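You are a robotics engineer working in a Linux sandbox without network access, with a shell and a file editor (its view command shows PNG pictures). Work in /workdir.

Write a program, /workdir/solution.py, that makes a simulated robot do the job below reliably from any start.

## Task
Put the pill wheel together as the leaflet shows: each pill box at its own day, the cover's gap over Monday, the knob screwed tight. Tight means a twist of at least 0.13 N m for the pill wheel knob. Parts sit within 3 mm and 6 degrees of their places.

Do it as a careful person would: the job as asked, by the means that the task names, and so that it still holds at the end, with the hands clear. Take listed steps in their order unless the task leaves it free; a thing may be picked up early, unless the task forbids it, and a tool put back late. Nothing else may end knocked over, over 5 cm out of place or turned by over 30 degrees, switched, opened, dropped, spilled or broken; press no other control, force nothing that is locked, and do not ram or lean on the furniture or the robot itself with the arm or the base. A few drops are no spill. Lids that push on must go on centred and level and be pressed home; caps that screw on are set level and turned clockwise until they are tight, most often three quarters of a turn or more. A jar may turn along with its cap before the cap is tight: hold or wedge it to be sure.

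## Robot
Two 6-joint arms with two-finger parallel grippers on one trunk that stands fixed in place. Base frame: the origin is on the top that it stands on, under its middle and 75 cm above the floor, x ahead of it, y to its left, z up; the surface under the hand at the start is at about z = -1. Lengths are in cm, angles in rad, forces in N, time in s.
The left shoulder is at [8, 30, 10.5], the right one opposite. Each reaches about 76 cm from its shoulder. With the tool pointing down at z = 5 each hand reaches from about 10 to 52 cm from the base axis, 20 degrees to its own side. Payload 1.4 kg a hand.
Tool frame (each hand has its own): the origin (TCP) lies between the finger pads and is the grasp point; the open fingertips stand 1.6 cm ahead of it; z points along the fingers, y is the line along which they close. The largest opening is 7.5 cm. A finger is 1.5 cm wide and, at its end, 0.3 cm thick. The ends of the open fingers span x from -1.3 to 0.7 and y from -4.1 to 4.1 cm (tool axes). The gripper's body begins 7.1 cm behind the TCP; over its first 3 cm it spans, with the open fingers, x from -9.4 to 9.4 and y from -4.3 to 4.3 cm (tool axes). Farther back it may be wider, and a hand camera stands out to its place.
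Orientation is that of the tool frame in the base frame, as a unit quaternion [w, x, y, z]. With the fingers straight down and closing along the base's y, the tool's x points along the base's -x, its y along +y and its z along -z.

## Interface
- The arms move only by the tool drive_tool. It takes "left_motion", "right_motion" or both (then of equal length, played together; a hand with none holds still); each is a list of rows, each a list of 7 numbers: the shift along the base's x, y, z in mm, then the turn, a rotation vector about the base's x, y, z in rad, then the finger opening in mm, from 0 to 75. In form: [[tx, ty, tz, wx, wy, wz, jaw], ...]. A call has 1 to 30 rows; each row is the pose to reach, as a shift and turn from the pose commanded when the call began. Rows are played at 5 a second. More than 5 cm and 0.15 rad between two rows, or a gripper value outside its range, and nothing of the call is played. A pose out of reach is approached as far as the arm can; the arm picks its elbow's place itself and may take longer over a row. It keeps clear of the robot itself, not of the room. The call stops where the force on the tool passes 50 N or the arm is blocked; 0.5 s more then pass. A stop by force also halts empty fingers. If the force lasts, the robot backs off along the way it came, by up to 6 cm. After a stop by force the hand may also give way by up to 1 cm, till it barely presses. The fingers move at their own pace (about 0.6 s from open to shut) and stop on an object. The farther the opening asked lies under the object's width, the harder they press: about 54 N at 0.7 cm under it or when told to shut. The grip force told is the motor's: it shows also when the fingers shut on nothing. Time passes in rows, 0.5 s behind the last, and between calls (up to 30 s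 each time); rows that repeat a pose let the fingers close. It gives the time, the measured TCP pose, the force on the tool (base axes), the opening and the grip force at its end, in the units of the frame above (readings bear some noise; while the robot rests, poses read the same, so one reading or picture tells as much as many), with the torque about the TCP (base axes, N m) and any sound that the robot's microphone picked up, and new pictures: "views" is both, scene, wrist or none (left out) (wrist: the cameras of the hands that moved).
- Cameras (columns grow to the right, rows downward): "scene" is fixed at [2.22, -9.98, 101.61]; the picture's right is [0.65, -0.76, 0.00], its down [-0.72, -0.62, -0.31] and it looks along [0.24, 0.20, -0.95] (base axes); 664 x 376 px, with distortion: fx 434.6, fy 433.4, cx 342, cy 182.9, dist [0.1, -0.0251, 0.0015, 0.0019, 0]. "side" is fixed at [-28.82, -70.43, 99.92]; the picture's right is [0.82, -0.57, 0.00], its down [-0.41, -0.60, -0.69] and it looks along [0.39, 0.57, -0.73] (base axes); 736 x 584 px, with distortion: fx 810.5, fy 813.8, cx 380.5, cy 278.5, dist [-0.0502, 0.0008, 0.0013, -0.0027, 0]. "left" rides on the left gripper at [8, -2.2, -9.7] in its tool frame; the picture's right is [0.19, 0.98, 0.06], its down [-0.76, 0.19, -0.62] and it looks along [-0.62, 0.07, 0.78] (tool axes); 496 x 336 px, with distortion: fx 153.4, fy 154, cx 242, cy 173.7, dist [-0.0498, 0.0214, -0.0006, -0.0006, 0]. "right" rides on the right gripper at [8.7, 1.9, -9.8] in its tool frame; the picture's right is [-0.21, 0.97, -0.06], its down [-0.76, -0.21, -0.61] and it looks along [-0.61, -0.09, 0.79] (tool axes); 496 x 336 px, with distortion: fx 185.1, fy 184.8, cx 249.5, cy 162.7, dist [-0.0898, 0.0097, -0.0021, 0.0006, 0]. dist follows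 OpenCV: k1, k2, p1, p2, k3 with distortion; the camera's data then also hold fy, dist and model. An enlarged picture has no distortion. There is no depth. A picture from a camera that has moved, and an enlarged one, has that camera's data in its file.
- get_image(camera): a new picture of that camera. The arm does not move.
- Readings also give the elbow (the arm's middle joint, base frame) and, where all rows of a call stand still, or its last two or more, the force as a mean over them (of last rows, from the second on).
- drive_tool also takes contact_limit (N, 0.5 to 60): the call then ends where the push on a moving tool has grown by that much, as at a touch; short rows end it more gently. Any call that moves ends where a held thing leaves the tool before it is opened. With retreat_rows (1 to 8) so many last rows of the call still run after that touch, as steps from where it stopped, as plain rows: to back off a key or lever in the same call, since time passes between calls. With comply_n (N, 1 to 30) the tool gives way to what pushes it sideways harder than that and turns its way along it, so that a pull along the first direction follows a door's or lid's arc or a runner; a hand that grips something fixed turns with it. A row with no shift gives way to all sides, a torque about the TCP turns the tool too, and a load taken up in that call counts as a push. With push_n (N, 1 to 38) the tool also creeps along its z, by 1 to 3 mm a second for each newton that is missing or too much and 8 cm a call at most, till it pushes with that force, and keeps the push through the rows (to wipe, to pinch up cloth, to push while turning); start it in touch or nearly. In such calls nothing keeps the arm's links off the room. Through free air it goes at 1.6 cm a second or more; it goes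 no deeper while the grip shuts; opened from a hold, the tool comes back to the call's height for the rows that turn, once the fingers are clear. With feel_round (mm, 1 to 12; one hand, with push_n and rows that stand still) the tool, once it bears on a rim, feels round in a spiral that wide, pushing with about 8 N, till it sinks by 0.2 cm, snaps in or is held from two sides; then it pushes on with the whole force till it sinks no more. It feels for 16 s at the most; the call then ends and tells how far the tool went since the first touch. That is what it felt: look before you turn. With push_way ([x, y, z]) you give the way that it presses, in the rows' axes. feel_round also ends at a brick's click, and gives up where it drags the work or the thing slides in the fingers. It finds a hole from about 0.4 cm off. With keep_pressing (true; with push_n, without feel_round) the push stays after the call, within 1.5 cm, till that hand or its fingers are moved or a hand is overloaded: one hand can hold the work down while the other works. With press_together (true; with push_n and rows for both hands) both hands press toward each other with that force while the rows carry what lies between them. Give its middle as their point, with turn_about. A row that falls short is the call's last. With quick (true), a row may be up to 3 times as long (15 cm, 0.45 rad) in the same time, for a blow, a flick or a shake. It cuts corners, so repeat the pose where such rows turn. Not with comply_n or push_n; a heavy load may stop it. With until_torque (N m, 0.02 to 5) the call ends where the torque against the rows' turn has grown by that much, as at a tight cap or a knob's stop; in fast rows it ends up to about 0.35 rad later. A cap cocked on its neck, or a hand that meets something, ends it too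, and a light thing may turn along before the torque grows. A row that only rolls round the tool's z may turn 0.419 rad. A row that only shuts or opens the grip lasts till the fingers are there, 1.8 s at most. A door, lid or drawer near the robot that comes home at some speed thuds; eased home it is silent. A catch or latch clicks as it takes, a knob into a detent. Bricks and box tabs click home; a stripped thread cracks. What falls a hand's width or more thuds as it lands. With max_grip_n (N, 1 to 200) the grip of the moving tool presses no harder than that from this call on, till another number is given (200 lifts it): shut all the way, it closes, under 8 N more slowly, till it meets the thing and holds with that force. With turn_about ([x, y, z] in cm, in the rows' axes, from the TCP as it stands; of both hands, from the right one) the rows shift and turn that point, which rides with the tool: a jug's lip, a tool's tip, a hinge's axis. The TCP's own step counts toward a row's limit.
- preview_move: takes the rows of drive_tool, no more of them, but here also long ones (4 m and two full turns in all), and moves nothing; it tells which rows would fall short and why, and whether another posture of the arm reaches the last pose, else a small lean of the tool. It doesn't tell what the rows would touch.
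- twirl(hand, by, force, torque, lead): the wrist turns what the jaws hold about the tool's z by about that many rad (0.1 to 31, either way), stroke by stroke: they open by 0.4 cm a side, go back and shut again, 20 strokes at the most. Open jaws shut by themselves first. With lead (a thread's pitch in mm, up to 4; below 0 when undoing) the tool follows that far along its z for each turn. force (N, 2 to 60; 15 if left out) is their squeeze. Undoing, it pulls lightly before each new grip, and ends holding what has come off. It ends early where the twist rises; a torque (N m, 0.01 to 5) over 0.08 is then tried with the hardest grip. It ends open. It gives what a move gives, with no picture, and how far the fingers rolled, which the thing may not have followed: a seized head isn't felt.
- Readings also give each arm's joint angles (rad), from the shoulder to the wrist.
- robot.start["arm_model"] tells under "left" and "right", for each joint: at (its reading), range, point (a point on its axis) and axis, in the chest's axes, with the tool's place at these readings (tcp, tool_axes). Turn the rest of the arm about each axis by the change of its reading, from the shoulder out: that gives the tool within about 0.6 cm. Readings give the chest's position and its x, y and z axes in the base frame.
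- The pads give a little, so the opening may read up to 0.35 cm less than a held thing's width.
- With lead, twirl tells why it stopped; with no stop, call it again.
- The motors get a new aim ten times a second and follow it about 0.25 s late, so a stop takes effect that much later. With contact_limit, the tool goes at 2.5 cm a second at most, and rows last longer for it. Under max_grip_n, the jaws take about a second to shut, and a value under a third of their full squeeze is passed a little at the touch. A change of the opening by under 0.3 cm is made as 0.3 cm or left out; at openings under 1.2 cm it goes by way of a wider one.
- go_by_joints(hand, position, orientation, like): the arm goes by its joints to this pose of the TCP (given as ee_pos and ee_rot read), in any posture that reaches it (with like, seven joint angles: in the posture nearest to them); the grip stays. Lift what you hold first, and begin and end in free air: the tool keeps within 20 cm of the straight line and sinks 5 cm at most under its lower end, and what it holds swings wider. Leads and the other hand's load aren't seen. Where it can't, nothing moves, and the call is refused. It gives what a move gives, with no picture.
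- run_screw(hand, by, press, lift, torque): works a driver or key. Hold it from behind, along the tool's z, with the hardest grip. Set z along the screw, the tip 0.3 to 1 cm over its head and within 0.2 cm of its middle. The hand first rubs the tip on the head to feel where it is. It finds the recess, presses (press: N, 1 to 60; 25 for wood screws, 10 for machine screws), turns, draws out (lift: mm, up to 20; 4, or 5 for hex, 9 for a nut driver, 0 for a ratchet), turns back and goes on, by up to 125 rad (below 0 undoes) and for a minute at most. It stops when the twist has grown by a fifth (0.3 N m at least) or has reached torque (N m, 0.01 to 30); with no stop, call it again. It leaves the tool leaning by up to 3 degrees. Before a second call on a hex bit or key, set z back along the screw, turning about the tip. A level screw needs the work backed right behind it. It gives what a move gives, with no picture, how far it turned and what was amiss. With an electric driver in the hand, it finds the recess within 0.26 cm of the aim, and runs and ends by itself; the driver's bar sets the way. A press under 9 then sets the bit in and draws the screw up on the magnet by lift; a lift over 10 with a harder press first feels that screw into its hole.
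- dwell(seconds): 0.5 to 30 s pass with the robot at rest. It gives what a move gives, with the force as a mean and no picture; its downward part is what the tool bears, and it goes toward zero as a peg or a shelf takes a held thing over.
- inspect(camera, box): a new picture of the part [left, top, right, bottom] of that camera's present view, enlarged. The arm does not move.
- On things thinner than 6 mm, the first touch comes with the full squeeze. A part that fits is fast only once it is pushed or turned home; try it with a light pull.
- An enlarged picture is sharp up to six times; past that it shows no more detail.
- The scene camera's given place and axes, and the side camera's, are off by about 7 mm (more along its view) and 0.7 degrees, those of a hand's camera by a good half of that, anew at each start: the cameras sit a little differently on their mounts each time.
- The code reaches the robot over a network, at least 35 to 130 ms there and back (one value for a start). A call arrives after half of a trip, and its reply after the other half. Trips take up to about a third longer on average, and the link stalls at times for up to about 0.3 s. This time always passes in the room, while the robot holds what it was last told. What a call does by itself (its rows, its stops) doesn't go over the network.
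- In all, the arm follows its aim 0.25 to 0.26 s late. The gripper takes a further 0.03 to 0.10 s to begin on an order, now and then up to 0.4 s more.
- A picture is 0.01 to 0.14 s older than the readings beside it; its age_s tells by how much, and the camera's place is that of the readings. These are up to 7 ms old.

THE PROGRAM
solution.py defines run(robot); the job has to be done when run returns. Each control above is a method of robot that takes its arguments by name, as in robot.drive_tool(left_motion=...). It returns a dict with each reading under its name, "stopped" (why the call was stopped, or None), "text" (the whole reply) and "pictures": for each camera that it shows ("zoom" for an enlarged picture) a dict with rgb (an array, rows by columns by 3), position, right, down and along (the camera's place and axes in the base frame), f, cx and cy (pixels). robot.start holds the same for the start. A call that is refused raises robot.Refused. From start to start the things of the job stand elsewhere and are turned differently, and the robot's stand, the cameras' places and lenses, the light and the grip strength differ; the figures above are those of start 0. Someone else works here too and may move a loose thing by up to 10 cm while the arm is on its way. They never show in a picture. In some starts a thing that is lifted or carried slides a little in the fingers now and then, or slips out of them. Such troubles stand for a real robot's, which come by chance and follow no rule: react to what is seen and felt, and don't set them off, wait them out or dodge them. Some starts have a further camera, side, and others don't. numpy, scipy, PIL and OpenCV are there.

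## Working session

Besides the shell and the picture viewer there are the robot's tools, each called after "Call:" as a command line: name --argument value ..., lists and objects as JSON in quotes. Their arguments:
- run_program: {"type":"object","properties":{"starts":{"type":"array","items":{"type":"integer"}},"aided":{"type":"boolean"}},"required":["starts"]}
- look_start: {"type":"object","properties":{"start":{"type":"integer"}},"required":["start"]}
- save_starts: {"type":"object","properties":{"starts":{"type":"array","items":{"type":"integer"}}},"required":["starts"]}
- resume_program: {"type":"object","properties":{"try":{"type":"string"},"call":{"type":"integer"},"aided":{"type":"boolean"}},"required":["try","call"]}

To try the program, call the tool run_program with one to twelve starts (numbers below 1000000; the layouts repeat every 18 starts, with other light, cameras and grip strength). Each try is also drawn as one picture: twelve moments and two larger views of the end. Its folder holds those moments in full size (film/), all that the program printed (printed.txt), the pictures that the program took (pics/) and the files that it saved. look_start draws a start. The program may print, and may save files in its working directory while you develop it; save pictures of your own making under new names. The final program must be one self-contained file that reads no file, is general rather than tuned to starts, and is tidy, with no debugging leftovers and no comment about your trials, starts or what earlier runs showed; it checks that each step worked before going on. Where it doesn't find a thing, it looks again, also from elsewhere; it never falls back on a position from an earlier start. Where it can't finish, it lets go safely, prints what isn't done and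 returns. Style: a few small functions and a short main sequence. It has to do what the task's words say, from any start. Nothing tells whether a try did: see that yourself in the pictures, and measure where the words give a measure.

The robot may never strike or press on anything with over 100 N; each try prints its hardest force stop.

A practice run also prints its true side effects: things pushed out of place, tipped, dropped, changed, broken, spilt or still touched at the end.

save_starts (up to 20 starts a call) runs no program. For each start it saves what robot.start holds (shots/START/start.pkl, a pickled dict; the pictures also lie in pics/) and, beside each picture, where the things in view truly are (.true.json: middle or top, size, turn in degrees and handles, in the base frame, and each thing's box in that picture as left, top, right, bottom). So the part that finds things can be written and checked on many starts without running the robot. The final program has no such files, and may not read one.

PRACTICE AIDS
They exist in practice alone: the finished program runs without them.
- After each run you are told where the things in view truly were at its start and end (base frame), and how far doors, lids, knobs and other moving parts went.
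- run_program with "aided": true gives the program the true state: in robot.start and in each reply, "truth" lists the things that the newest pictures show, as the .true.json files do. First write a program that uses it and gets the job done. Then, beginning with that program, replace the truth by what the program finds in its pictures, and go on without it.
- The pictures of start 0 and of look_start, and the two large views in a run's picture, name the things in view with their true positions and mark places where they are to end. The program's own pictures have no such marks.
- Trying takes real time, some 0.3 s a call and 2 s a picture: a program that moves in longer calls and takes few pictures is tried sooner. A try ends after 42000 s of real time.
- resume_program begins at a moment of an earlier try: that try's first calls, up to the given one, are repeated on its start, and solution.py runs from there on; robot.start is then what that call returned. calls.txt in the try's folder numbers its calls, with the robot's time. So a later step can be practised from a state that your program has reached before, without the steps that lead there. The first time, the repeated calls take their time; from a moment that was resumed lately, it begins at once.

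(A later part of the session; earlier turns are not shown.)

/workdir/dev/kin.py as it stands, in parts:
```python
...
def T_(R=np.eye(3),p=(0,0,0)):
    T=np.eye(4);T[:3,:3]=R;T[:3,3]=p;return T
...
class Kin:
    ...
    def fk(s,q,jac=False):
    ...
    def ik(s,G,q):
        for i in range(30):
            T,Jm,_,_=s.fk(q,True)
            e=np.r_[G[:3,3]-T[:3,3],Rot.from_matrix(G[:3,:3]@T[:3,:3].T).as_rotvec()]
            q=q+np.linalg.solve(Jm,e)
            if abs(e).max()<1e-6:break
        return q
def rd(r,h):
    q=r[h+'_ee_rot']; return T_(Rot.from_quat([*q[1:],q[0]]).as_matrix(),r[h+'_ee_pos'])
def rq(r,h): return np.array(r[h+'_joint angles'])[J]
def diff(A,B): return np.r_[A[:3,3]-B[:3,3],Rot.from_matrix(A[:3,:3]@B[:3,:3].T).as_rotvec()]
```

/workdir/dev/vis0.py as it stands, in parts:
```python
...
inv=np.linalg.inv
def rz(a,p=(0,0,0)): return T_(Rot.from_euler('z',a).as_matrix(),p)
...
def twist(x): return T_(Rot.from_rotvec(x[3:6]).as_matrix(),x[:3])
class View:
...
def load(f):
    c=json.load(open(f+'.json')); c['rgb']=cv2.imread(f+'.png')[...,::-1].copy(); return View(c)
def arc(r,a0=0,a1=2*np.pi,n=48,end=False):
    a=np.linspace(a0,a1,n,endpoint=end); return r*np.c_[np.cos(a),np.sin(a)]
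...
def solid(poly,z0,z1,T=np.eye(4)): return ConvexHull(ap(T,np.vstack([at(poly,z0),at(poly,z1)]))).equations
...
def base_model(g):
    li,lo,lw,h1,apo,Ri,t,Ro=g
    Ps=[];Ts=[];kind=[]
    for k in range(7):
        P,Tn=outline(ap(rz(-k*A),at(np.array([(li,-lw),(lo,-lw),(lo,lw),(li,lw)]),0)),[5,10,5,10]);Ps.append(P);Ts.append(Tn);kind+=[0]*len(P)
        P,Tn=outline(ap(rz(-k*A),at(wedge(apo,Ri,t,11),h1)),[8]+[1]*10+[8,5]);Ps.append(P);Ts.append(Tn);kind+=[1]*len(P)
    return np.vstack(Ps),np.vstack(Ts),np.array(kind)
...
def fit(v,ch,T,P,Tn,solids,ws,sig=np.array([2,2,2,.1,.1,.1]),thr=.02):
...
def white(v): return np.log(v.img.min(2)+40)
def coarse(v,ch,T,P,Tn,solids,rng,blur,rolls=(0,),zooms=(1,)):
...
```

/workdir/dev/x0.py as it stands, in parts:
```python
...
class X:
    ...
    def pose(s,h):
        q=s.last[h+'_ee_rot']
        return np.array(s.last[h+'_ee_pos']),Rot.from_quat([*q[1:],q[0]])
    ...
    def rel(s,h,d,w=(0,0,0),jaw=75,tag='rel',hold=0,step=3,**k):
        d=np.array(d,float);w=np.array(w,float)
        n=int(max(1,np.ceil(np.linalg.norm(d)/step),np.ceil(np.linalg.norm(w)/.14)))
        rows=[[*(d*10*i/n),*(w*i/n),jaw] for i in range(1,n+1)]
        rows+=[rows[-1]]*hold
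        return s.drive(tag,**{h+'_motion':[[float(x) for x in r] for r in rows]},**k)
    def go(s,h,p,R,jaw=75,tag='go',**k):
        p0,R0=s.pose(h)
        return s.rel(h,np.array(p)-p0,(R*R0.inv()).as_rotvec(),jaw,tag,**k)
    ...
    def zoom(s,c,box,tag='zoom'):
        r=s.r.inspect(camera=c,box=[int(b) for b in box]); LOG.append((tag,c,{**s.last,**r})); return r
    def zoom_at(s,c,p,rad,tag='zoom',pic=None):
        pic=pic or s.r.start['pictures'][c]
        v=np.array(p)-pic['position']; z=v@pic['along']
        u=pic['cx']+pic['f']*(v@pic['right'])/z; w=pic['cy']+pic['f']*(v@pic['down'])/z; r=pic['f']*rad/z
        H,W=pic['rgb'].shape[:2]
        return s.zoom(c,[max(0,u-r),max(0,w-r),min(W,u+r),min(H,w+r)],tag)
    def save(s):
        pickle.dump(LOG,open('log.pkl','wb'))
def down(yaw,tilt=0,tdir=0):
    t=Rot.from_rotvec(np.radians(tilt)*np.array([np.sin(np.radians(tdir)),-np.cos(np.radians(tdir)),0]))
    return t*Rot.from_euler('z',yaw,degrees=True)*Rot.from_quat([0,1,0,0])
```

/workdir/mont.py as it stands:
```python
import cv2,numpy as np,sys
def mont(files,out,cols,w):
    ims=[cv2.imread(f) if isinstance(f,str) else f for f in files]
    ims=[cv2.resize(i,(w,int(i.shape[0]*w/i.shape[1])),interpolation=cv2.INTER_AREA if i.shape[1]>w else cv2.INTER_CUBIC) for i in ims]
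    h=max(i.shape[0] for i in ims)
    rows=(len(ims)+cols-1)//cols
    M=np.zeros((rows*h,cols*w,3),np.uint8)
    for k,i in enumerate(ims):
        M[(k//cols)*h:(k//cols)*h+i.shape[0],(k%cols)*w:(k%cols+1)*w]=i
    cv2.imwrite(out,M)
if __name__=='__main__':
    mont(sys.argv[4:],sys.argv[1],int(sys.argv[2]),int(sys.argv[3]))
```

View /workdir/v/a.jpg

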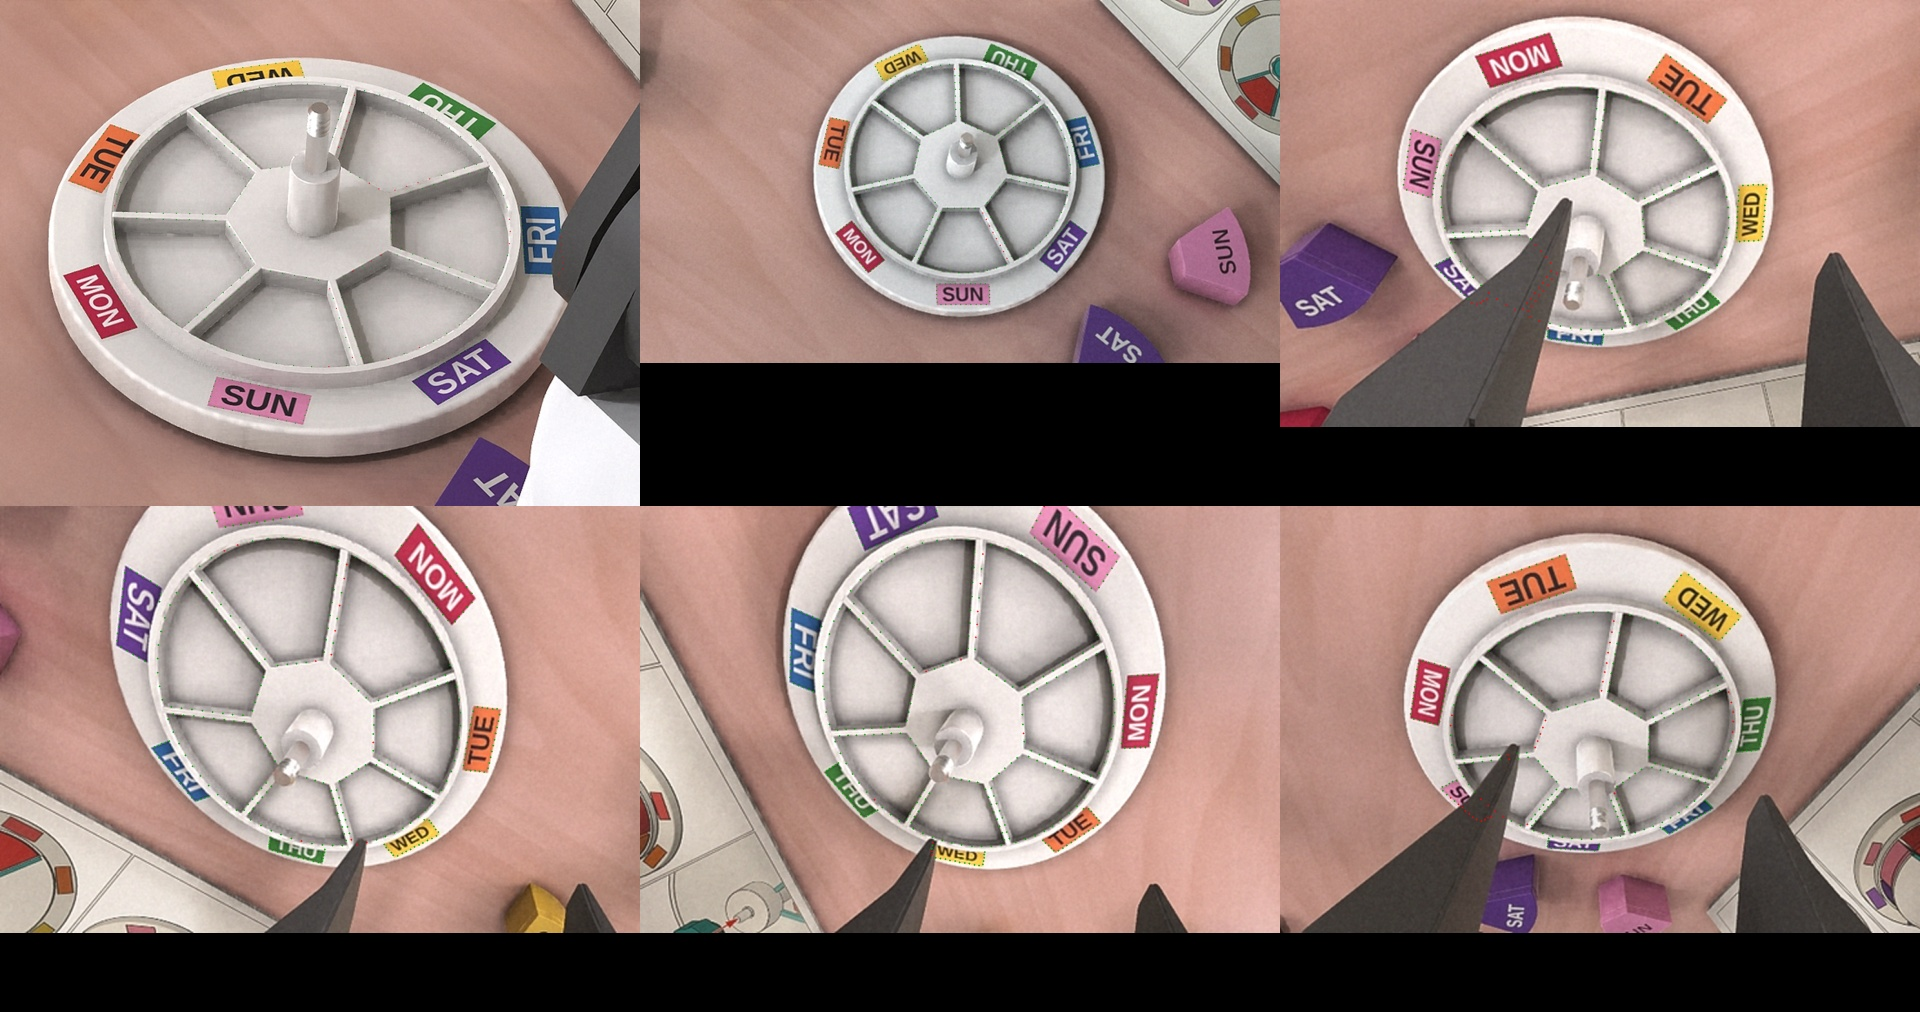

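```bash
cd /workdir; cat dev/x0.py > solution.py; cat >> solution.py <<'E'
def run(robot):
    x=X(robot)
    tr=robot.start['truth']; print(type(tr), str(tr)[:300])
    th=tr['things'] if isinstance(tr,dict) and 'things' in tr else tr
    if isinstance(th,dict): th=[t for v in th.values() for t in (v['things'] if isinstance(v,dict) else v)]
    b=np.array([t for t in th if t['name']=='pill wheel base'][0]['centre']); b[2]=1
    rs=np.random.RandomState(0)
    sh={'left':np.array([6,30,0.]),'right':np.array([6,-30,0.])}
    def park(h):
        s=1 if h=='left' else -1
        x.go(h,sh[h]+[30,0,15],down(0,15,0))
        x.go(h,sh[h]+[4,26*s,15],down(80*s,10,80*s))
    park('right')
    for h in ('left','right'):
        d=b-sh[h]; az=np.degrees(np.arctan2(d[1],d[0])); r0=np.hypot(*d[:2]); u=np.r_[d[:2]/r0,0]
        yaw=0
        for i in range(24):
            if i%3==0:
                yaw=np.clip(yaw+rs.uniform(-90,90),-95,95)
                r=min(r0-rs.uniform(2,9),46); tilt=max(0,r-28)*1.6+rs.uniform(3,12)
                p=sh[h]+u*r+[0,0,rs.uniform(12,14)]+np.r_[rs.uniform(-2,2,2),0]
                R=down(az+yaw,tilt,az+rs.uniform(-25,25))
                x.go(h,p,R,hold=2)
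            else: x.rel(h,rs.uniform(-1,1,3),rs.uniform(-.05,.05,3),hold=2)
            pic=x.zoom(h,[0,0,496,336],'calz')
        park(h)
    x.zoom('scene',[0,0,664,376],'whole')
    x.zoom_at('scene',b,11,'base')
    x.save()
E
```

```text
(no output)
```

Call:
run_program --starts '[7,10,12]' --aided true

```text
start 7: the program ran to its end; ended at 99 s after 104 calls; force stops 0; side effects: none; picture: runs/004_start7/film.png
truly, at the start (base frame, cm): pill wheel base middle [30.3, -0.3, 3.1], turned 168.0 degrees; monday pill box middle [37.5, 18.7, 0.8], turned 149.0 degrees; tuesday pill box middle [37.4, 32.0, 0.8], turned -155.0 degrees; wednesday pill box middle [47.8, -25.0, 0.8], turned 96.0 degrees; thursday pill box middle [24.1, 24.8, 0.8], turned 180.0 degrees; friday pill box middle [44.7, -16.7, 0.8], turned 174.0 degrees; saturday pill box middle [27.1, 14.3, 0.8], turned -176.0 degrees; sunday pill box middle [14.5, -11.1, 0.8], turned -165.0 degrees; pill wheel cover middle [25.9, -33.7, 0.0], turned 20.0 degrees; pill wheel knob middle [16.2, 34.9, 0.2], turned -141.0 degrees; pill wheel leaflet middle [56.7, 14.3, 11.5], turned -73.0 degrees; medicine box middle [65.0, -37.9, 0.3], turned -50.0 degrees; medicine box middle [65.2, -51.3, 0.4], turned -150.0 degrees
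truly, at the end (base frame, cm): pill wheel base middle [30.3, -0.3, 3.1], turned 168.0 degrees; monday pill box middle [37.5, 18.7, 0.8], turned 149.0 degrees; tuesday pill box middle [37.4, 32.0, 0.8], turned -155.0 degrees; wednesday pill box middle [47.8, -25.0, 0.8], turned 96.0 degrees; thursday pill box middle [24.1, 24.8, 0.8], turned 180.0 degrees; friday pill box middle [44.7, -16.7, 0.8], turned 174.0 degrees; saturday pill box middle [27.1, 14.3, 0.8], turned -176.0 degrees; sunday pill box middle [14.5, -11.1, 0.8], turned -165.0 degrees; pill wheel cover middle [25.9, -33.7, 0.0], turned 20.0 degrees; pill wheel knob middle [16.2, 34.9, 0.2], turned -141.0 degrees
<class 'list'> [{'name': 'pill wheel base', 'centre': [30.3, -0.3, 3.1], 'size': [18.3, 18.3, 7.9], 'yaw': 168.0, 'tilt': 0, 'foot_top_z': [-0.9, 7.0]}, {'name': 'monday pill box', 'centre': [37.5, 18.7, 0.8], 'size': [4.0, 5.6, 3.3], 'yaw': 149.0, 'tilt': 0, 'foot_top_z': [-0.9, 2.4]}, {'name': 'tuesday pill box'

start 10: the program ran to its end; ended at 96 s after 104 calls; force stops 0; side effects: none; picture: runs/004_start10/film.png
truly, at the start (base frame, cm): pill wheel base middle [30.0, -3.8, 3.2], turned -104.0 degrees; monday pill box middle [11.8, 13.9, 0.9], turned 152.0 degrees; tuesday pill box middle [40.9, -33.6, 0.9], turned 85.0 degrees; wednesday pill box middle [36.3, 33.5, 0.9], turned -38.0 degrees; thursday pill box middle [15.2, -22.3, 0.9], turned 1.0 degrees; friday pill box middle [36.2, -19.7, 0.9], turned 55.0 degrees; saturday pill box middle [37.3, 12.3, 0.9], turned 141.0 degrees; sunday pill box middle [22.1, 15.6, 0.9], turned -175.0 degrees; pill wheel cover middle [21.7, -39.0, 0.1], turned 35.0 degrees; pill wheel knob middle [37.7, 23.4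, 0.4], turned 55.0 degrees; medicine box middle [58.2, -45.8, 0.5], turned -105.0 degrees; coaster middle [62.2, 42.3, -0.4], turned 54.0 degrees; pill wheel leaflet middle [59.8, -6.2, 12.7], turned -88.0 degrees; medicine box middle [63.2, -62.0, 0.6], turned -142.0 degrees
truly, at the end (base frame, cm): pill wheel base middle [30.0, -3.8, 3.2], turned -104.0 degrees; monday pill box middle [11.8, 13.9, 0.9], turned 152.0 degrees; tuesday pill box middle [40.9, -33.6, 0.9], turned 85.0 degrees; wednesday pill box middle [36.3, 33.5, 0.9], turned -38.0 degrees; thursday pill box middle [15.2, -22.3, 0.9], turned 1.0 degrees; friday pill box middle [36.2, -19.7, 0.9], turned 55.0 degrees; saturday pill box middle [37.3, 12.3, 0.9], turned 141.0 degrees; sunday pill box middle [22.1, 15.6, 0.9], turned -175.0 degrees; pill wheel cover middle [21.7, -39.0, 0.1], turned 35.0 degrees; pill wheel knob middle [37.7, 23.4, 0.4], turned 55.0 degrees
<class 'list'> [{'name': 'pill wheel base', 'centre': [30.0, -3.8, 3.2], 'size': [18.1, 18.1, 7.8], 'yaw': -104.0, 'tilt': 0, 'foot_top_z': [-0.7, 7.1]}, {'name': 'monday pill box', 'centre': [11.8, 13.9, 0.9], 'size': [4.0, 5.5, 3.2], 'yaw': 152.0, 'tilt': 0, 'foot_top_z': [-0.7, 2.6]}, {'name': 'tuesday pill box

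start 12: the program ran to its end; ended at 98 s after 104 calls; force stops 0; side effects: none; picture: runs/004_start12/film.png
truly, at the start (base frame, cm): pill wheel base middle [34.5, -0.1, 3.0], turned -160.0 degrees; monday pill box middle [17.9, 16.8, 0.7], turned -169.0 degrees; tuesday pill box middle [37.8, 13.7, 0.7], turned 82.0 degrees; wednesday pill box middle [46.3, 23.1, 0.7], turned 81.0 degrees; thursday pill box middle [28.1, 16.5, 0.7], turned 148.0 degrees; friday pill box middle [45.0, -32.3, 0.7], turned 110.0 degrees; saturday pill box middle [21.5, 34.5, 0.7], turned 16.0 degrees; sunday pill box middle [17.4, -19.7, 0.7], turned 42.0 degrees; pill wheel cover middle [26.5, -36.5, -0.1], turned 61.0 degrees; pill wheel knob middle [25.4, -18.4, 0.2], turned 128.0 degrees; pill wheel leaflet middle [58.3, -5.4, 13.4], turned -83.0 degrees; medicine box middle [67.4, -37.1, 0.3], turned -135.0 degrees; coaster middle [61.1, 54.1, -0.6], turned -12.0 degrees; medicine box middle [72.1, -52.4, 0.4], turned -145.0 degrees
truly, at the end (base frame, cm): pill wheel base middle [34.5, -0.1, 3.0], turned -160.0 degrees; monday pill box middle [17.9, 16.8, 0.7], turned -169.0 degrees; tuesday pill box middle [37.8, 13.7, 0.7], turned 82.0 degrees; wednesday pill box middle [46.3, 23.1, 0.7], turned 81.0 degrees; thursday pill box middle [28.1, 16.5, 0.7], turned 148.0 degrees; friday pill box middle [45.0, -32.3, 0.7], turned 110.0 degrees; saturday pill box middle [21.5, 34.5, 0.7], turned 16.0 degrees; sunday pill box middle [17.4, -19.7, 0.7], turned 42.0 degrees; pill wheel cover middle [26.5, -36.5, -0.1], turned 61.0 degrees; pill wheel knob middle [25.4, -18.4, 0.2], turned 128.0 degrees
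<class 'list'> [{'name': 'pill wheel base', 'centre': [34.5, -0.1, 3.0], 'size': [18.0, 18.0, 7.7], 'yaw': -160.0, 'tilt': 0, 'foot_top_z': [-0.9, 6.9]}, {'name': 'monday pill box', 'centre': [17.9, 16.8, 0.7], 'size': [4.0, 5.5, 3.2], 'yaw': -169.0, 'tilt': 0, 'foot_top_z': [-0.9, 2.3]}, {'name': 'tuesday pill bo
```

```bash
cd /workdir/dev; cat > g3.py <<'E'
from vis0 import *
import pickle,sys,os
from scipy.optimize import least_squares
np.set_printoptions(precision=2,suppress=True,linewidth=200)
g0=np.array([7.92,9.33,1.735,.745,2.94,7.38,.15,7.7])
for st in (7,10,12):
  L=pickle.load(open(f'../runs/004_start{st}/log.pkl','rb'))
  t=L[0][2]['truth'][0]; s=t['size'][0]/19.6
  B=rz(np.radians(t['yaw']-90),[*t['centre'][:2],t['foot_top_z'][0]+1.47*s])
  if not os.path.exists(f'c{st}.pkl'):
    sol=[solid(arc(7.75*s),0,.7*s),solid(arc(1),0,3.6*s),solid(arc(.5),0,6.7*s)]
    P,Tn,kind=base_model(g0*s)
    D={}
    for h in ('left','right'):
        D[h]=[];K=Kin(L[0][2],h); C=rd(L[0][2],h);qs=[]
        for tag,k,r in L:
            if isinstance(k,dict) and h+'_motion' in k:
                row=np.array(k[h+'_motion'][-1]); C=T_(Rot.from_rotvec(row[3:6]).as_matrix()@C[:3,:3],C[:3,3]+row[:3]/10);qs.append(rq(r,h))
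            if tag=='calz' and k==h:
                v=View(r['pictures']['zoom'])
                T=inv(v.T)@B; pc=v.f/np.linalg.norm(T[:3,3])
                for k in (1,.3): T=coarse(v,white(v),T,P,Tn,sol,5*pc*k,.25*pc,np.linspace(-.1,.1,5)*k,1+np.linspace(-.06,.06,3)*k)
                T,o=fit(v,white(v),T,P,Tn,sol,[.6*pc,.5*pc,.4*pc,3,2,2])
                good=(o['w']>.3)&(abs(o['r'])<1)
                q=K.ik(rd(r,h),rq(r,h))
                D[h].append(dict(q=q,lag=K.ik(C,q)-q,qs=list(qs),T=T,M=inv(rd(r,h))@v.T,n=good.sum(),vT=v.T))
    pickle.dump(D,open(f'c{st}.pkl','wb'))
  D=pickle.load(open(f'c{st}.pkl','rb'))
  for h in D:
    K=Kin(L[0][2],h); d=[e for e in D[h] if e['n']>200]
    Ms=np.array([e['M'] for e in d]); M=T_(Rot.from_matrix(Ms[:,:3,:3]).mean().as_matrix(),Ms[:,:3,3].mean(0))
    print(st,h,len(d),'mount scatter',np.std([diff(m,M) for m in Ms],0)*[10,10,10,1000,1000,1000],'raw err',np.mean([diff(B@inv(e['T']),e['vT']) for e in d],0)*[10,10,10,57,57,57])
    for e in d:
        e['q']=K.ik(e['vT']@inv(M),e['q'])
        T,Jm,Pp,Ax=K.fk(e['q'],True); com=Pp[5]*.7+T[:3,3]*.3
        e['tq']=np.array([np.cross(com-p,[0,0,-1])@a for p,a in zip(Pp,Ax)])/30
        pl=np.zeros(6)
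        for a,b in zip(e['qs'],e['qs'][1:]): pl=np.clip(pl+(b-a),-.008,.008)
        e['pl']=pl/.008
    for mode in ((0,0),(1,0),(0,1),(1,1)):
        def err(x): return np.array([diff(K.fk(e['q']+x[:6]+mode[0]*x[15:21]*e['tq']+mode[1]*x[21:27]*e['pl']),B@twist([x[12],x[13],x[27],0,0,x[14]])@inv(e['T'])@inv(M@twist(x[6:12]))) for e in d])
        sg=np.r_[[.03]*6,[.3]*3,[.006]*3,.05,.05,.006,[.02]*6,[.01]*6,.1]
        r=least_squares(lambda x:np.r_[(err(x)/[.03,.03,.03,.002,.002,.002]).ravel(),x/sg],np.zeros(28))
        print('  ',mode,err(r.x).std(0)*[10,10,10,1000,1000,1000],*(['off',np.round(r.x[:6]*1000),'mnt',np.round(r.x[6:12]*[10,10,10,1000,1000,1000],1),'sag',np.round(r.x[15:21]*1000),'play',np.round(r.x[21:27]*1000,1)] if mode==(1,1) else []))
E
time python3 g3.py
```

```text
7 left 24 mount scatter [0.17 0.14 0.12 0.99 0.97 1.12] raw err [-8.56  6.01  3.9  -0.44 -1.23 -2.56]
   (0, 0) [0.53 0.75 0.5  3.   4.03 4.2 ]
   (1, 0) [0.52 0.74 0.43 2.86 4.14 4.1 ]
   (0, 1) [0.41 0.66 0.51 3.11 3.88 2.71]
   (1, 1) [0.43 0.65 0.43 2.88 4.02 2.67] off [  3. -32.  40. -31. -11. -49.] mnt [ -1.9   1.8 -12.9  -8.4   3.5   8.1] sag [ -0.  19. -15.   7.   8.  20.] play [-2.4 -1.  -0.5 -0.2 -1.4 -1. ]
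7 right 24 mount scatter [0.15 0.21 0.17 1.02 1.07 0.98] raw err [  2.22  -6.34 -12.28  -2.79  -0.89   0.5 ]
   (0, 0) [0.94 0.78 0.58 3.83 5.29 3.54]
   (1, 0) [0.95 0.77 0.53 3.98 5.11 3.45]
   (0, 1) [0.79 0.5  0.53 3.85 5.09 1.99]
   (1, 1) [0.8  0.5  0.5  3.96 5.   1.98] off [  5.  15.  24.   8.  47. -14.] mnt [-8.4 -1.7  4.  -4.   9.7 12.6] sag [ -0.  -2. -12.   1.   8.  15.] play [-3.  -0.8  0.2  0.1 -1.8 -2. ]
10 left 24 mount scatter [0.19 0.18 0.14 0.76 1.04 1.14] raw err [-7.03 -3.65 -7.45  0.15 -1.6   0.71]
   (0, 0) [0.92 0.79 0.57 3.47 4.03 3.38]
   (1, 0) [0.91 0.79 0.52 3.12 4.04 3.38]
   (0, 1) [0.57 0.69 0.56 3.39 3.96 2.26]
   (1, 1) [0.58 0.68 0.47 2.99 4.03 2.28] off [ 14. -21.  45. -29.  22.   7.] mnt [-1.5 -4.8 -3.2 -8.8  2.8  3.1] sag [ -0.  20. -31.  24.   5.   2.] play [-3.3 -1.1 -0.3 -0.5 -1.   0.1]
10 right 24 mount scatter [0.18 0.18 0.13 1.   0.65 1.21] raw err [ 2.98 -1.9  -8.77 -0.72 -0.39 -2.01]
   (0, 0) [0.68 0.8  0.28 3.06 2.19 3.78]
   (1, 0) [0.68 0.75 0.24 3.31 2.34 3.75]
   (0, 1) [0.51 0.59 0.25 3.34 2.16 2.51]
   (1, 1) [0.51 0.56 0.24 3.42 2.25 2.51] off [  1.   4.  27. -13.  19.  33.] mnt [-3.5  2.8  3.7 -5.   3.3  7.1] sag [ -0.   2. -12. -11. -11.   7.] play [-2.8 -0.4 -0.3 -0.4 -1.7 -0.6]
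12 left 24 mount scatter [0.18 0.17 0.19 1.49 1.27 1.11] raw err [ 2.2   8.41 -4.39  2.46  2.24 -1.6 ]
   (0, 0) [0.66 0.84 0.68 2.04 2.46 2.99]
   (1, 0) [0.66 0.85 0.63 1.89 2.52 2.95]
   (0, 1) [0.4  0.34 0.48 1.83 1.86 1.91]
   (1, 1) [0.37 0.35 0.47 1.6  1.88 1.87] off [-25.  27.  -2.  40.  -7. -40.] mnt [-2.8 -3.3 -1.  -0.3 -2.7  1.7] sag [ 0. -2. -7. 33. 18. -8.] play [-4.  -2.  -0.5 -0.4 -1.1 -0.7]
12 right 24 mount scatter [0.13 0.22 0.14 1.39 0.88 1.13] raw err [-6.48  0.97 -5.34  0.56 -2.13  0.74]
   (0, 0) [0.56 0.66 1.07 4.8  5.54 5.18]
   (1, 0) [0.59 0.59 0.93 3.44 5.7  5.01]
   (0, 1) [0.56 0.55 1.03 4.46 5.09 3.03]
   (1, 1) [0.58 0.49 0.9  3.51 5.24 2.96] off [ 19. -50.  45. -52.  20.  -6.] mnt [-0.1  2.1 -2.3  0.9  8.3  8.7] sag [  0.  22.   9. -45.  17.  23.] play [-2.   0.   0.2  0.4 -1.1 -3.4]
real	1m25.165s
user	1m31.058s
sys	0m2.577s
```

```bash
cd /workdir; cat dev/x0.py > solution.py; cat >> solution.py <<'E'
def run(robot):
    x=X(robot)
    th={t['name']:t for t in robot.start['truth']}
    def look(h,items):
        pic=x.pic(h)['pictures'][h]
        for tag,p,r in items: x.zoom_at(h,p,r,tag,pic)
    kn=th['pill wheel knob']['centre']; cv=th['pill wheel cover']['centre']; we=th['wednesday pill box']['centre']; su=th['sunday pill box']['centre']; mo=th['monday pill box']['centre']
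    def go(h,p,R,**k):
        for i in range(2): x.go(h,p,R,hold=2,**k)
    go('left',[41,29,7],down(0)); look('left',[('knob',kn,2.5),('we',we,4.5)])
    go('left',[39,31,7],down(80)); look('left',[('knob',kn,2.5),('we',we,4.5)])
    go('left',[40,28,7],down(-20,5)); go('left',[40,28,7],down(-100)); look('left',[('knob',kn,2.5),('we',we,4.5)])
    go('left',[41,42,8],down(-85,20,-85));go('left',[41,42,4],down(-85,40,-85)); look('left',[('knob',kn,3)])
    go('left',[40,30,12],down(-40,10,0))
    go('right',[28,-28,9],down(0)); look('right',[('cover',cv,9),('hub',cv,3.5),('mo',mo,4.5)])
    go('right',[25,-30,6],down(-80)); look('right',[('cover',cv,10),('hub',cv,3.5)])
    go('right',[25,-24,6],down(70)); look('right',[('cover',cv,10),('hub',cv,3.5)])
    go('right',[41,-25,7],down(70)); look('right',[('mo',mo,4.5),('su',su,4.5)])
    go('right',[42,-27,7],down(-40)); look('right',[('mo',mo,4.5)])
    go('right',[34,-22,13],down(40,10,30))
    go('right',[34,-6,17],down(90,40,90))
    go('left',[32,12,14],down(0,8,-30))
    look('right',[('fing',[32,12,16],6)])
    go('left',[32,12,14],down(-90,8,-30))
    look('right',[('fing',[32,12,16],6)])
    look('left',[('tips',x.pose('left')[0],4)])
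    look('right',[('tips',x.pose('right')[0],4)])
    x.save()
E
```

```text
(no output)
```

Call:
run_program --starts '[0]' --aided true

```text
start 0: the program ran to its end; ended at 70 s after 66 calls; force stops 0; side effects: none; picture: runs/005_start0/film.png
truly, at the start (base frame, cm): pill wheel base middle [32.7, 3.6, 3.3], turned -101.0 degrees; monday pill box middle [40.6, -26.4, 0.8], turned -79.0 degrees; tuesday pill box middle [27.9, 34.9, 0.8], turned 93.0 degrees; wednesday pill box middle [37.7, 24.2, 0.8], turned 167.0 degrees; thursday pill box middle [22.4, 27.0, 0.8], turned 61.0 degrees; friday pill box middle [20.3, 37.4, 0.8], turned -176.0 degrees; saturday pill box middle [29.1, -11.7, 0.8], turned 0.0 degrees; sunday pill box middle [38.6, -12.8, 0.8], turned -42.0 degrees; pill wheel cover middle [24.2, -27.3, -0.1], turned -92.0 degrees; pill wheel knob middle [39.1, 30.3, 0.2], turned -140.0 degrees; medicine box middle [66.5, -31.3, 0.3], turned -44.0 degrees; pill wheel leaflet middle [59.9, 5.7, 13.0], turned -100.0 degrees; coaster middle [66.0, 55.0, -0.7], turned -84.0 degrees; medicine box middle [71.1, -49.6, 0.2], turned -59.0 degrees
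truly, at the end (base frame, cm): pill wheel base middle [32.7, 3.6, 3.3], turned -101.0 degrees; monday pill box middle [40.6, -26.4, 0.8], turned -79.0 degrees; tuesday pill box middle [27.9, 34.9, 0.8], turned 93.0 degrees; wednesday pill box middle [37.7, 24.2, 0.8], turned 167.0 degrees; thursday pill box middle [22.4, 27.0, 0.8], turned 61.0 degrees; friday pill box middle [20.3, 37.4, 0.8], turned -176.0 degrees; saturday pill box middle [29.1, -11.7, 0.8], turned 0.0 degrees; sunday pill box middle [38.6, -12.8, 0.8], turned -42.0 degrees; pill wheel cover middle [24.2, -27.3, -0.1], turned -92.0 degrees; pill wheel knob middle [39.1, 30.3, 0.2], turned -140.0 degrees; pill wheel leaflet middle [59.9, 5.7, 13.0], turned -100.0 degrees; medicine box middle [66.5, -31.3, 0.3], turned -44.0 degrees
```

```bash
cd /workdir; R=runs/005_start0; python3 mont.py v/a.jpg 4 480 $(ls $R/pics/*zoom*.png | sed -n '1p;2p;4p;7p;8p;9p;12p;15p;18,21p')
```

```text
(no output)
```

View /workdir/v/a.jpg

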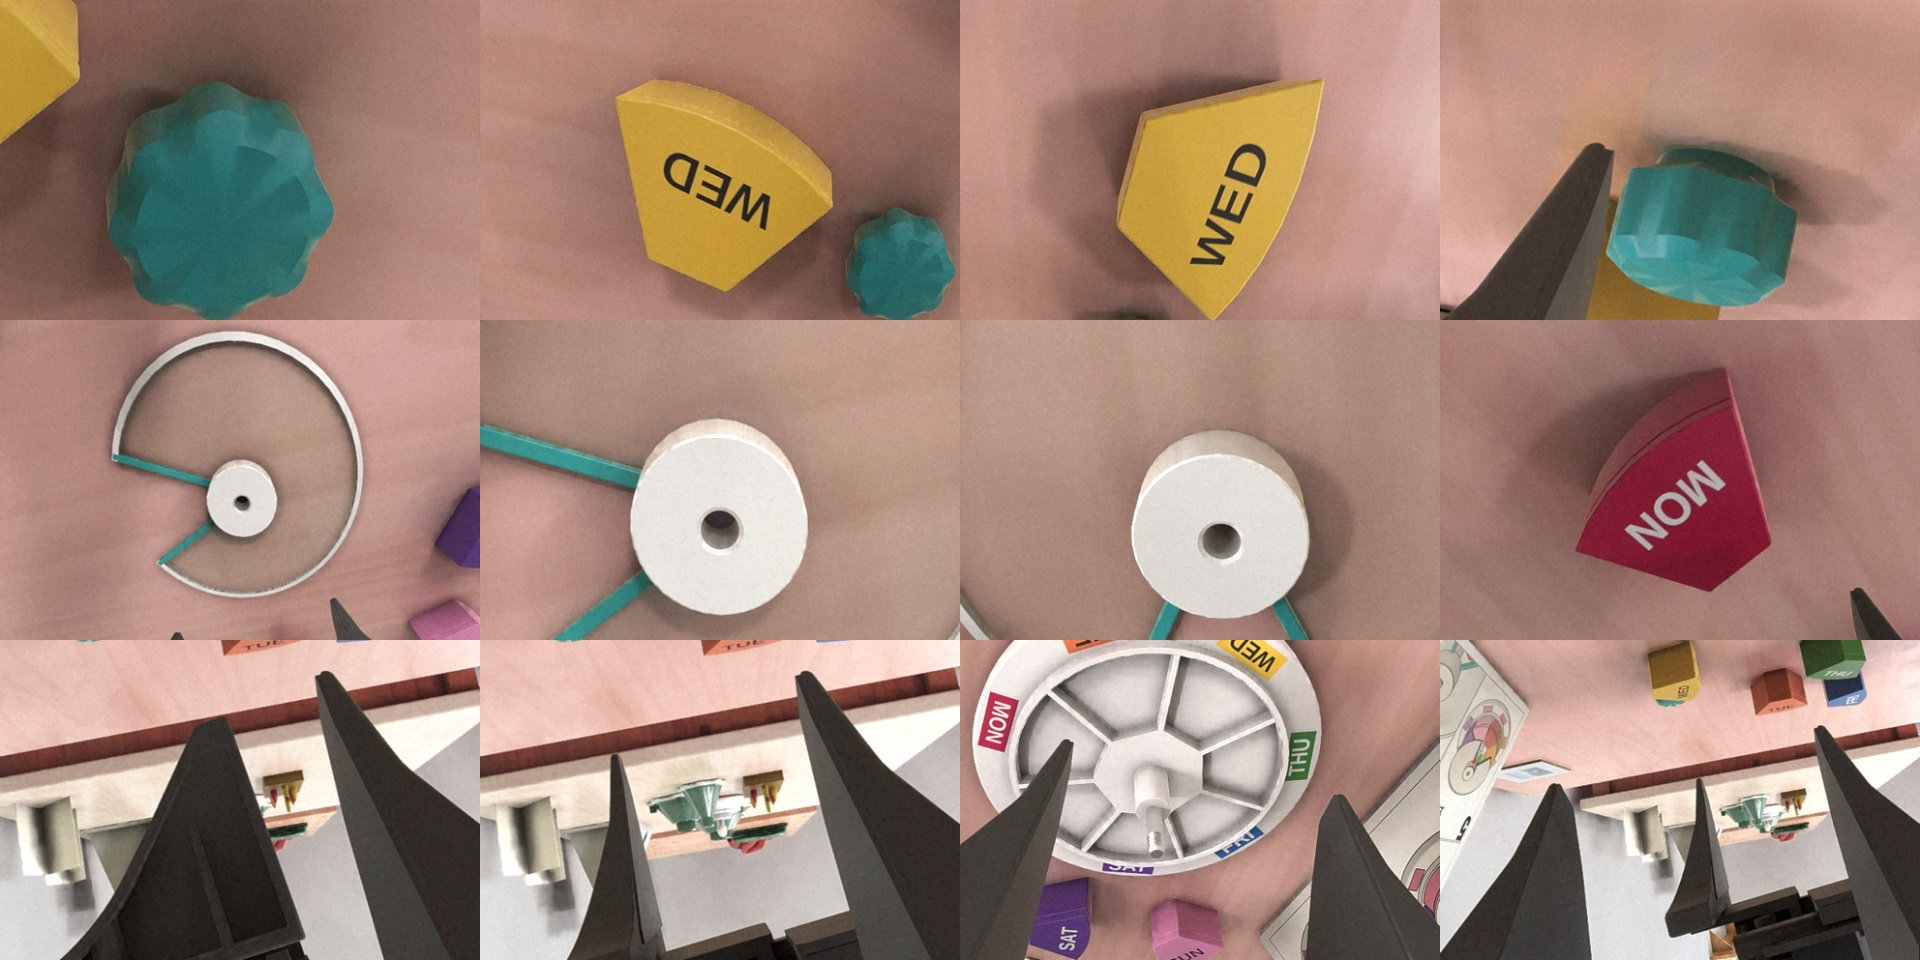

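```bash
cd /workdir
(cat dev/kin.py; cat <<'E'
import pickle
np.set_printoptions(precision=1,suppress=True,linewidth=200)
def run(robot):
    h='left'; K=Kin(robot.start,h); S=dict(C=rd(robot.start,h),r=robot.start); S['qc']=K.ik(S['C'],K.at); log=[]
    def q(): return K.ik(rd(S['r'],h),rq(S['r'],h))
    def send(qs):
        rows=[[*map(float,diff(K.fk(a),S['C'])*[10,10,10,1,1,1]),75] for a in qs]
        q0=q();S['r']=robot.drive_tool(left_motion=rows,views='none'); S['C']=K.fk(qs[-1]); S['qc']=qs[-1]; log.append((q0,qs,q()))
    lag=np.array([[-8,-21,-22,-13,-9,-13],[8,20,13,13,9,13]])*1e-3
    def goto(qd,n=1,hold=2,tol=.0008):
        q0=q(); e=qd-q0
        ff=np.where(e>tol,lag[1],np.where(e<-tol,lag[0],lag.mean(0)))
        send([q0+e*i/n+ff for i in range(1,n+1)]+[qd+ff]*hold)
        q1=q(); m=q1-q0
        for j in range(6):
            if abs(e[j])>tol:
                k=int(e[j]>0); lag[k,j]+=.6*(qd-q1)[j]
    rs=np.random.RandomState(1)
    G=T_((Rot.from_euler('z',20,degrees=True)*Rot.from_quat([0,1,0,0])).as_matrix(),[38,36,9])
    goto(K.ik(G,q()),8)
    err=lambda G:diff(rd(S['r'],h),G)[:3]*10
    for i in range(7):
        G1=G.copy();G1[:3,3]+=rs.uniform(-.3,.3,3); o=[]
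        for k in range(4):
            goto(K.ik(G1,q()),1 if k else 3); o.append(err(G1))
        G1[2,3]-=1.; goto(K.ik(G1,q()),4); o.append(err(G1))
        print('A',*o)
    print(lag*1000)
    mid=lag.mean(0);half=(lag[1]-lag[0])/2
    for i in range(5):
        G1=G.copy();G1[:3,3]+=rs.uniform(-.3,.3,3); o=[]
        for k in range(3):
            qd=K.ik(G1,q())
            send([qd+mid+half*a*(-1)**n for n,a in enumerate(np.linspace(2.6,.8,12))]+[qd+mid]); o.append(err(G1)); mid+=.5*(qd-q())
        print('B',*o)
    pickle.dump(log,open('log.pkl','wb'))
E
) > solution.py
```

```text
(no output)
```

Call:
run_program --starts '[3,21,39]'

```text
start 3: the program crashed; ended at 54 s after 37 calls; force stops 0; side effects: none; picture: runs/006_start3/film.png
truly, at the start (base frame, cm): 
truly, at the end (base frame, cm): 
A [ 0.8  0.1 -1.2] [-0.2 -0.1  2.5] [ 1.2 -0.   0.9] [-1.  -0.6 -0.8] [-0.7  0.3 -1.7]
A [ 1.7 -1.9 -0.4] [1.3 0.1 2. ] [-2.7 -0.2 -1.7] [-1.2 -1.1 -1. ] [-0.4  1.1  0.2]
A [ 0.1 -0.7  0.2] [1.1 0.  1.1] [ 1.4 -0.3 -0.5] [ 0.2  0.  -0.9] [-0.5 -0.4  0.4]
A [-0.7 -0.3 -0.5] [ 0.6 -0.4 -0.5] [-1.  -0.1  0.8] [-0.2 -0.1 -0.1] [ 0.4 -0.   0.1]
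A [ 0.9  0.6 -0.6] [ 0.6 -0.5  1.3] [-0.3  0.5 -1.5] [1.4 0.5 2.6] [-0.1 -0.5  1. ]
A [-0.9  1.3 -1.6] [-0.6  0.8 -0.7] [ 0.6 -0.   0.8] [-1.6 -0.1 -1.3] [0.3 0.2 1.8]
A [-0.2 -0.1 -0.1] [ 0.2  0.6 -0.9] [-0.1 -0.1  0.4] [ 1.1  1.2 -0.1] [-0.6 -0.1  0.7]
[[ -4.7 -21.8 -20.3 -10.6  -6.5  -8. ]
 [  5.3  18.7  15.    8.6   8.8   5.9]]
Traceback (most recent call last):
  File "solution.py", line 65, in run
    send([qd+mid+half*a*(-1)**n for n,a in enumerate(np.linspace(2.6,.8,12))]+[qd+mid]); o.append(err(G1)); mid+=.5*(qd-q())
    ~~~~^^^^^^^^^^^^^^^^^^^^^^^^^^^^^^^^^^^^^^^^^^^^^^^^^^^^^^^^^^^^^^^^^^^^^^^^^^^^^^^
  File "solution.py", line 39, in send
    q0=q();S['r']=robot.drive_tool(left_motion=rows,views='none'); S['C']=K.fk(qs[-1]); S['qc']=qs[-1]; log.append((q0,qs,q()))
                  ~~~~~~~~~~~~~~~~^^^^^^^^^^^^^^^^^^^^^^^^^^^^^^^
Refused: row 2 steps farther than a row can; nothing moved

start 21: the program crashed; ended at 51 s after 37 calls; force stops 0; side effects: none; picture: runs/006_start21/film.png
truly, at the start (base frame, cm): 
truly, at the end (base frame, cm): 
A [-0.  -0.5  0.5] [-0.6  0.3 -0.8] [ 1.  -0.2  0.3] [-0.   0.2 -0.2] [-0.2 -0.7  0.8]
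A [-0.6  0.4 -0.9] [ 0.1  0.5 -0.3] [-0.5 -1.9  0. ] [ 0.9  0.9 -0.5] [ 1.5 -0.9  2.2]
A [ 0.8 -0.1  0.4] [ 0.6 -0.5  0. ] [-0.1  0.2 -0.3] [ 0.2 -0.9  0.3] [-0.2  0.7  0.8]
A [-0.8 -0.1 -1.2] [-1.1 -0.1 -1.1] [-0.  -0.2  1. ] [ 0.9 -1.1  0.6] [-0.7 -0.   0.8]
A [ 1.2 -0.6 -0.9] [-0.6 -1.  -0.1] [-0.2  0.1 -1.2] [-0.2 -0.3  0.3] [-0.1  0.2  1.2]
A [0.4 1.  0.1] [-0.2 -0.  -0.2] [0.5 0.9 0.5] [0.2 0.2 0.1] [-1.9 -0.8  0.5]
A [-0.   0.4 -1.8] [ 0.1  0.  -0.4] [0.6 0.6 1.2] [-0.7 -1.6 -0.7] [ 0.9  0.6 -0.1]
[[ -7.  -21.2 -18.4  -7.7  -6.4 -10.7]
 [  2.4  19.6   9.2   7.2   6.6   8.6]]
Traceback (most recent call last):
  File "solution.py", line 65, in run
    send([qd+mid+half*a*(-1)**n for n,a in enumerate(np.linspace(2.6,.8,12))]+[qd+mid]); o.append(err(G1)); mid+=.5*(qd-q())
    ~~~~^^^^^^^^^^^^^^^^^^^^^^^^^^^^^^^^^^^^^^^^^^^^^^^^^^^^^^^^^^^^^^^^^^^^^^^^^^^^^^^
  File "solution.py", line 39, in send
    q0=q();S['r']=robot.drive_tool(left_motion=rows,views='none'); S['C']=K.fk(qs[-1]); S['qc']=qs[-1]; log.append((q0,qs,q()))
                  ~~~~~~~~~~~~~~~~^^^^^^^^^^^^^^^^^^^^^^^^^^^^^^^
Refused: row 2 steps farther than a row can; nothing moved

start 39: the program crashed; ended at 52 s after 37 calls; force stops 0; side effects: none; picture: runs/006_start39/film.png
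truly, at the start (base frame, cm): 
truly, at the end (base frame, cm): 
A [1.  1.3 0.4] [-0.  -1.3 -2. ] [0.3 1.  1.6] [ 0.9 -1.   0.5] [-0.2  1.1 -1. ]
A [-0.6  0.2 -1. ] [0.8 0.5 0.1] [-0.   0.3 -0.6] [ 0.1 -0.5 -0.5] [0.3 0.9 0.5]
A [ 0.6  0.  -0.7] [ 0.1 -0.1  1.4] [-0.3 -0.6 -0.9] [-0.3 -0.2 -0.3] [ 0.5 -0.1  1.1]
A [-1.  -0.3 -1.7] [ 0.1 -0.8  0.4] [-0.3  0.1 -0. ] [-0.7 -0.6  0.8] [0.2 0.2 0.7]
A [ 0.8 -0.4  0.9] [-0.1 -0.5 -1.7] [-0.8 -0.4 -0.3] [0.9 0.1 0.6] [-0.1 -0.6  0. ]
A [-0.8  0.2 -0.6] [0.2 0.6 0.1] [0.8 0.4 0.8] [-0.8  0.2 -0.7] [-0.3 -0.1  0.6]
A [-0.1  0.2 -0.5] [-0.   0.4  1.8] [-0.3  0.4 -1.1] [-0.  -0.4 -0.5] [-0.7  1.   0.2]
[[ -3.1 -22.4 -15.1  -7.6  -6.8  -7.6]
 [  5.3  19.2   9.9   4.3   4.4   9.2]]
Traceback (most recent call last):
  File "solution.py", line 65, in run
    send([qd+mid+half*a*(-1)**n for n,a in enumerate(np.linspace(2.6,.8,12))]+[qd+mid]); o.append(err(G1)); mid+=.5*(qd-q())
    ~~~~^^^^^^^^^^^^^^^^^^^^^^^^^^^^^^^^^^^^^^^^^^^^^^^^^^^^^^^^^^^^^^^^^^^^^^^^^^^^^^^
  File "solution.py", line 39, in send
    q0=q();S['r']=robot.drive_tool(left_motion=rows,views='none'); S['C']=K.fk(qs[-1]); S['qc']=qs[-1]; log.append((q0,qs,q()))
                  ~~~~~~~~~~~~~~~~^^^^^^^^^^^^^^^^^^^^^^^^^^^^^^^
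Refused: row 2 steps farther than a row can; nothing moved
```

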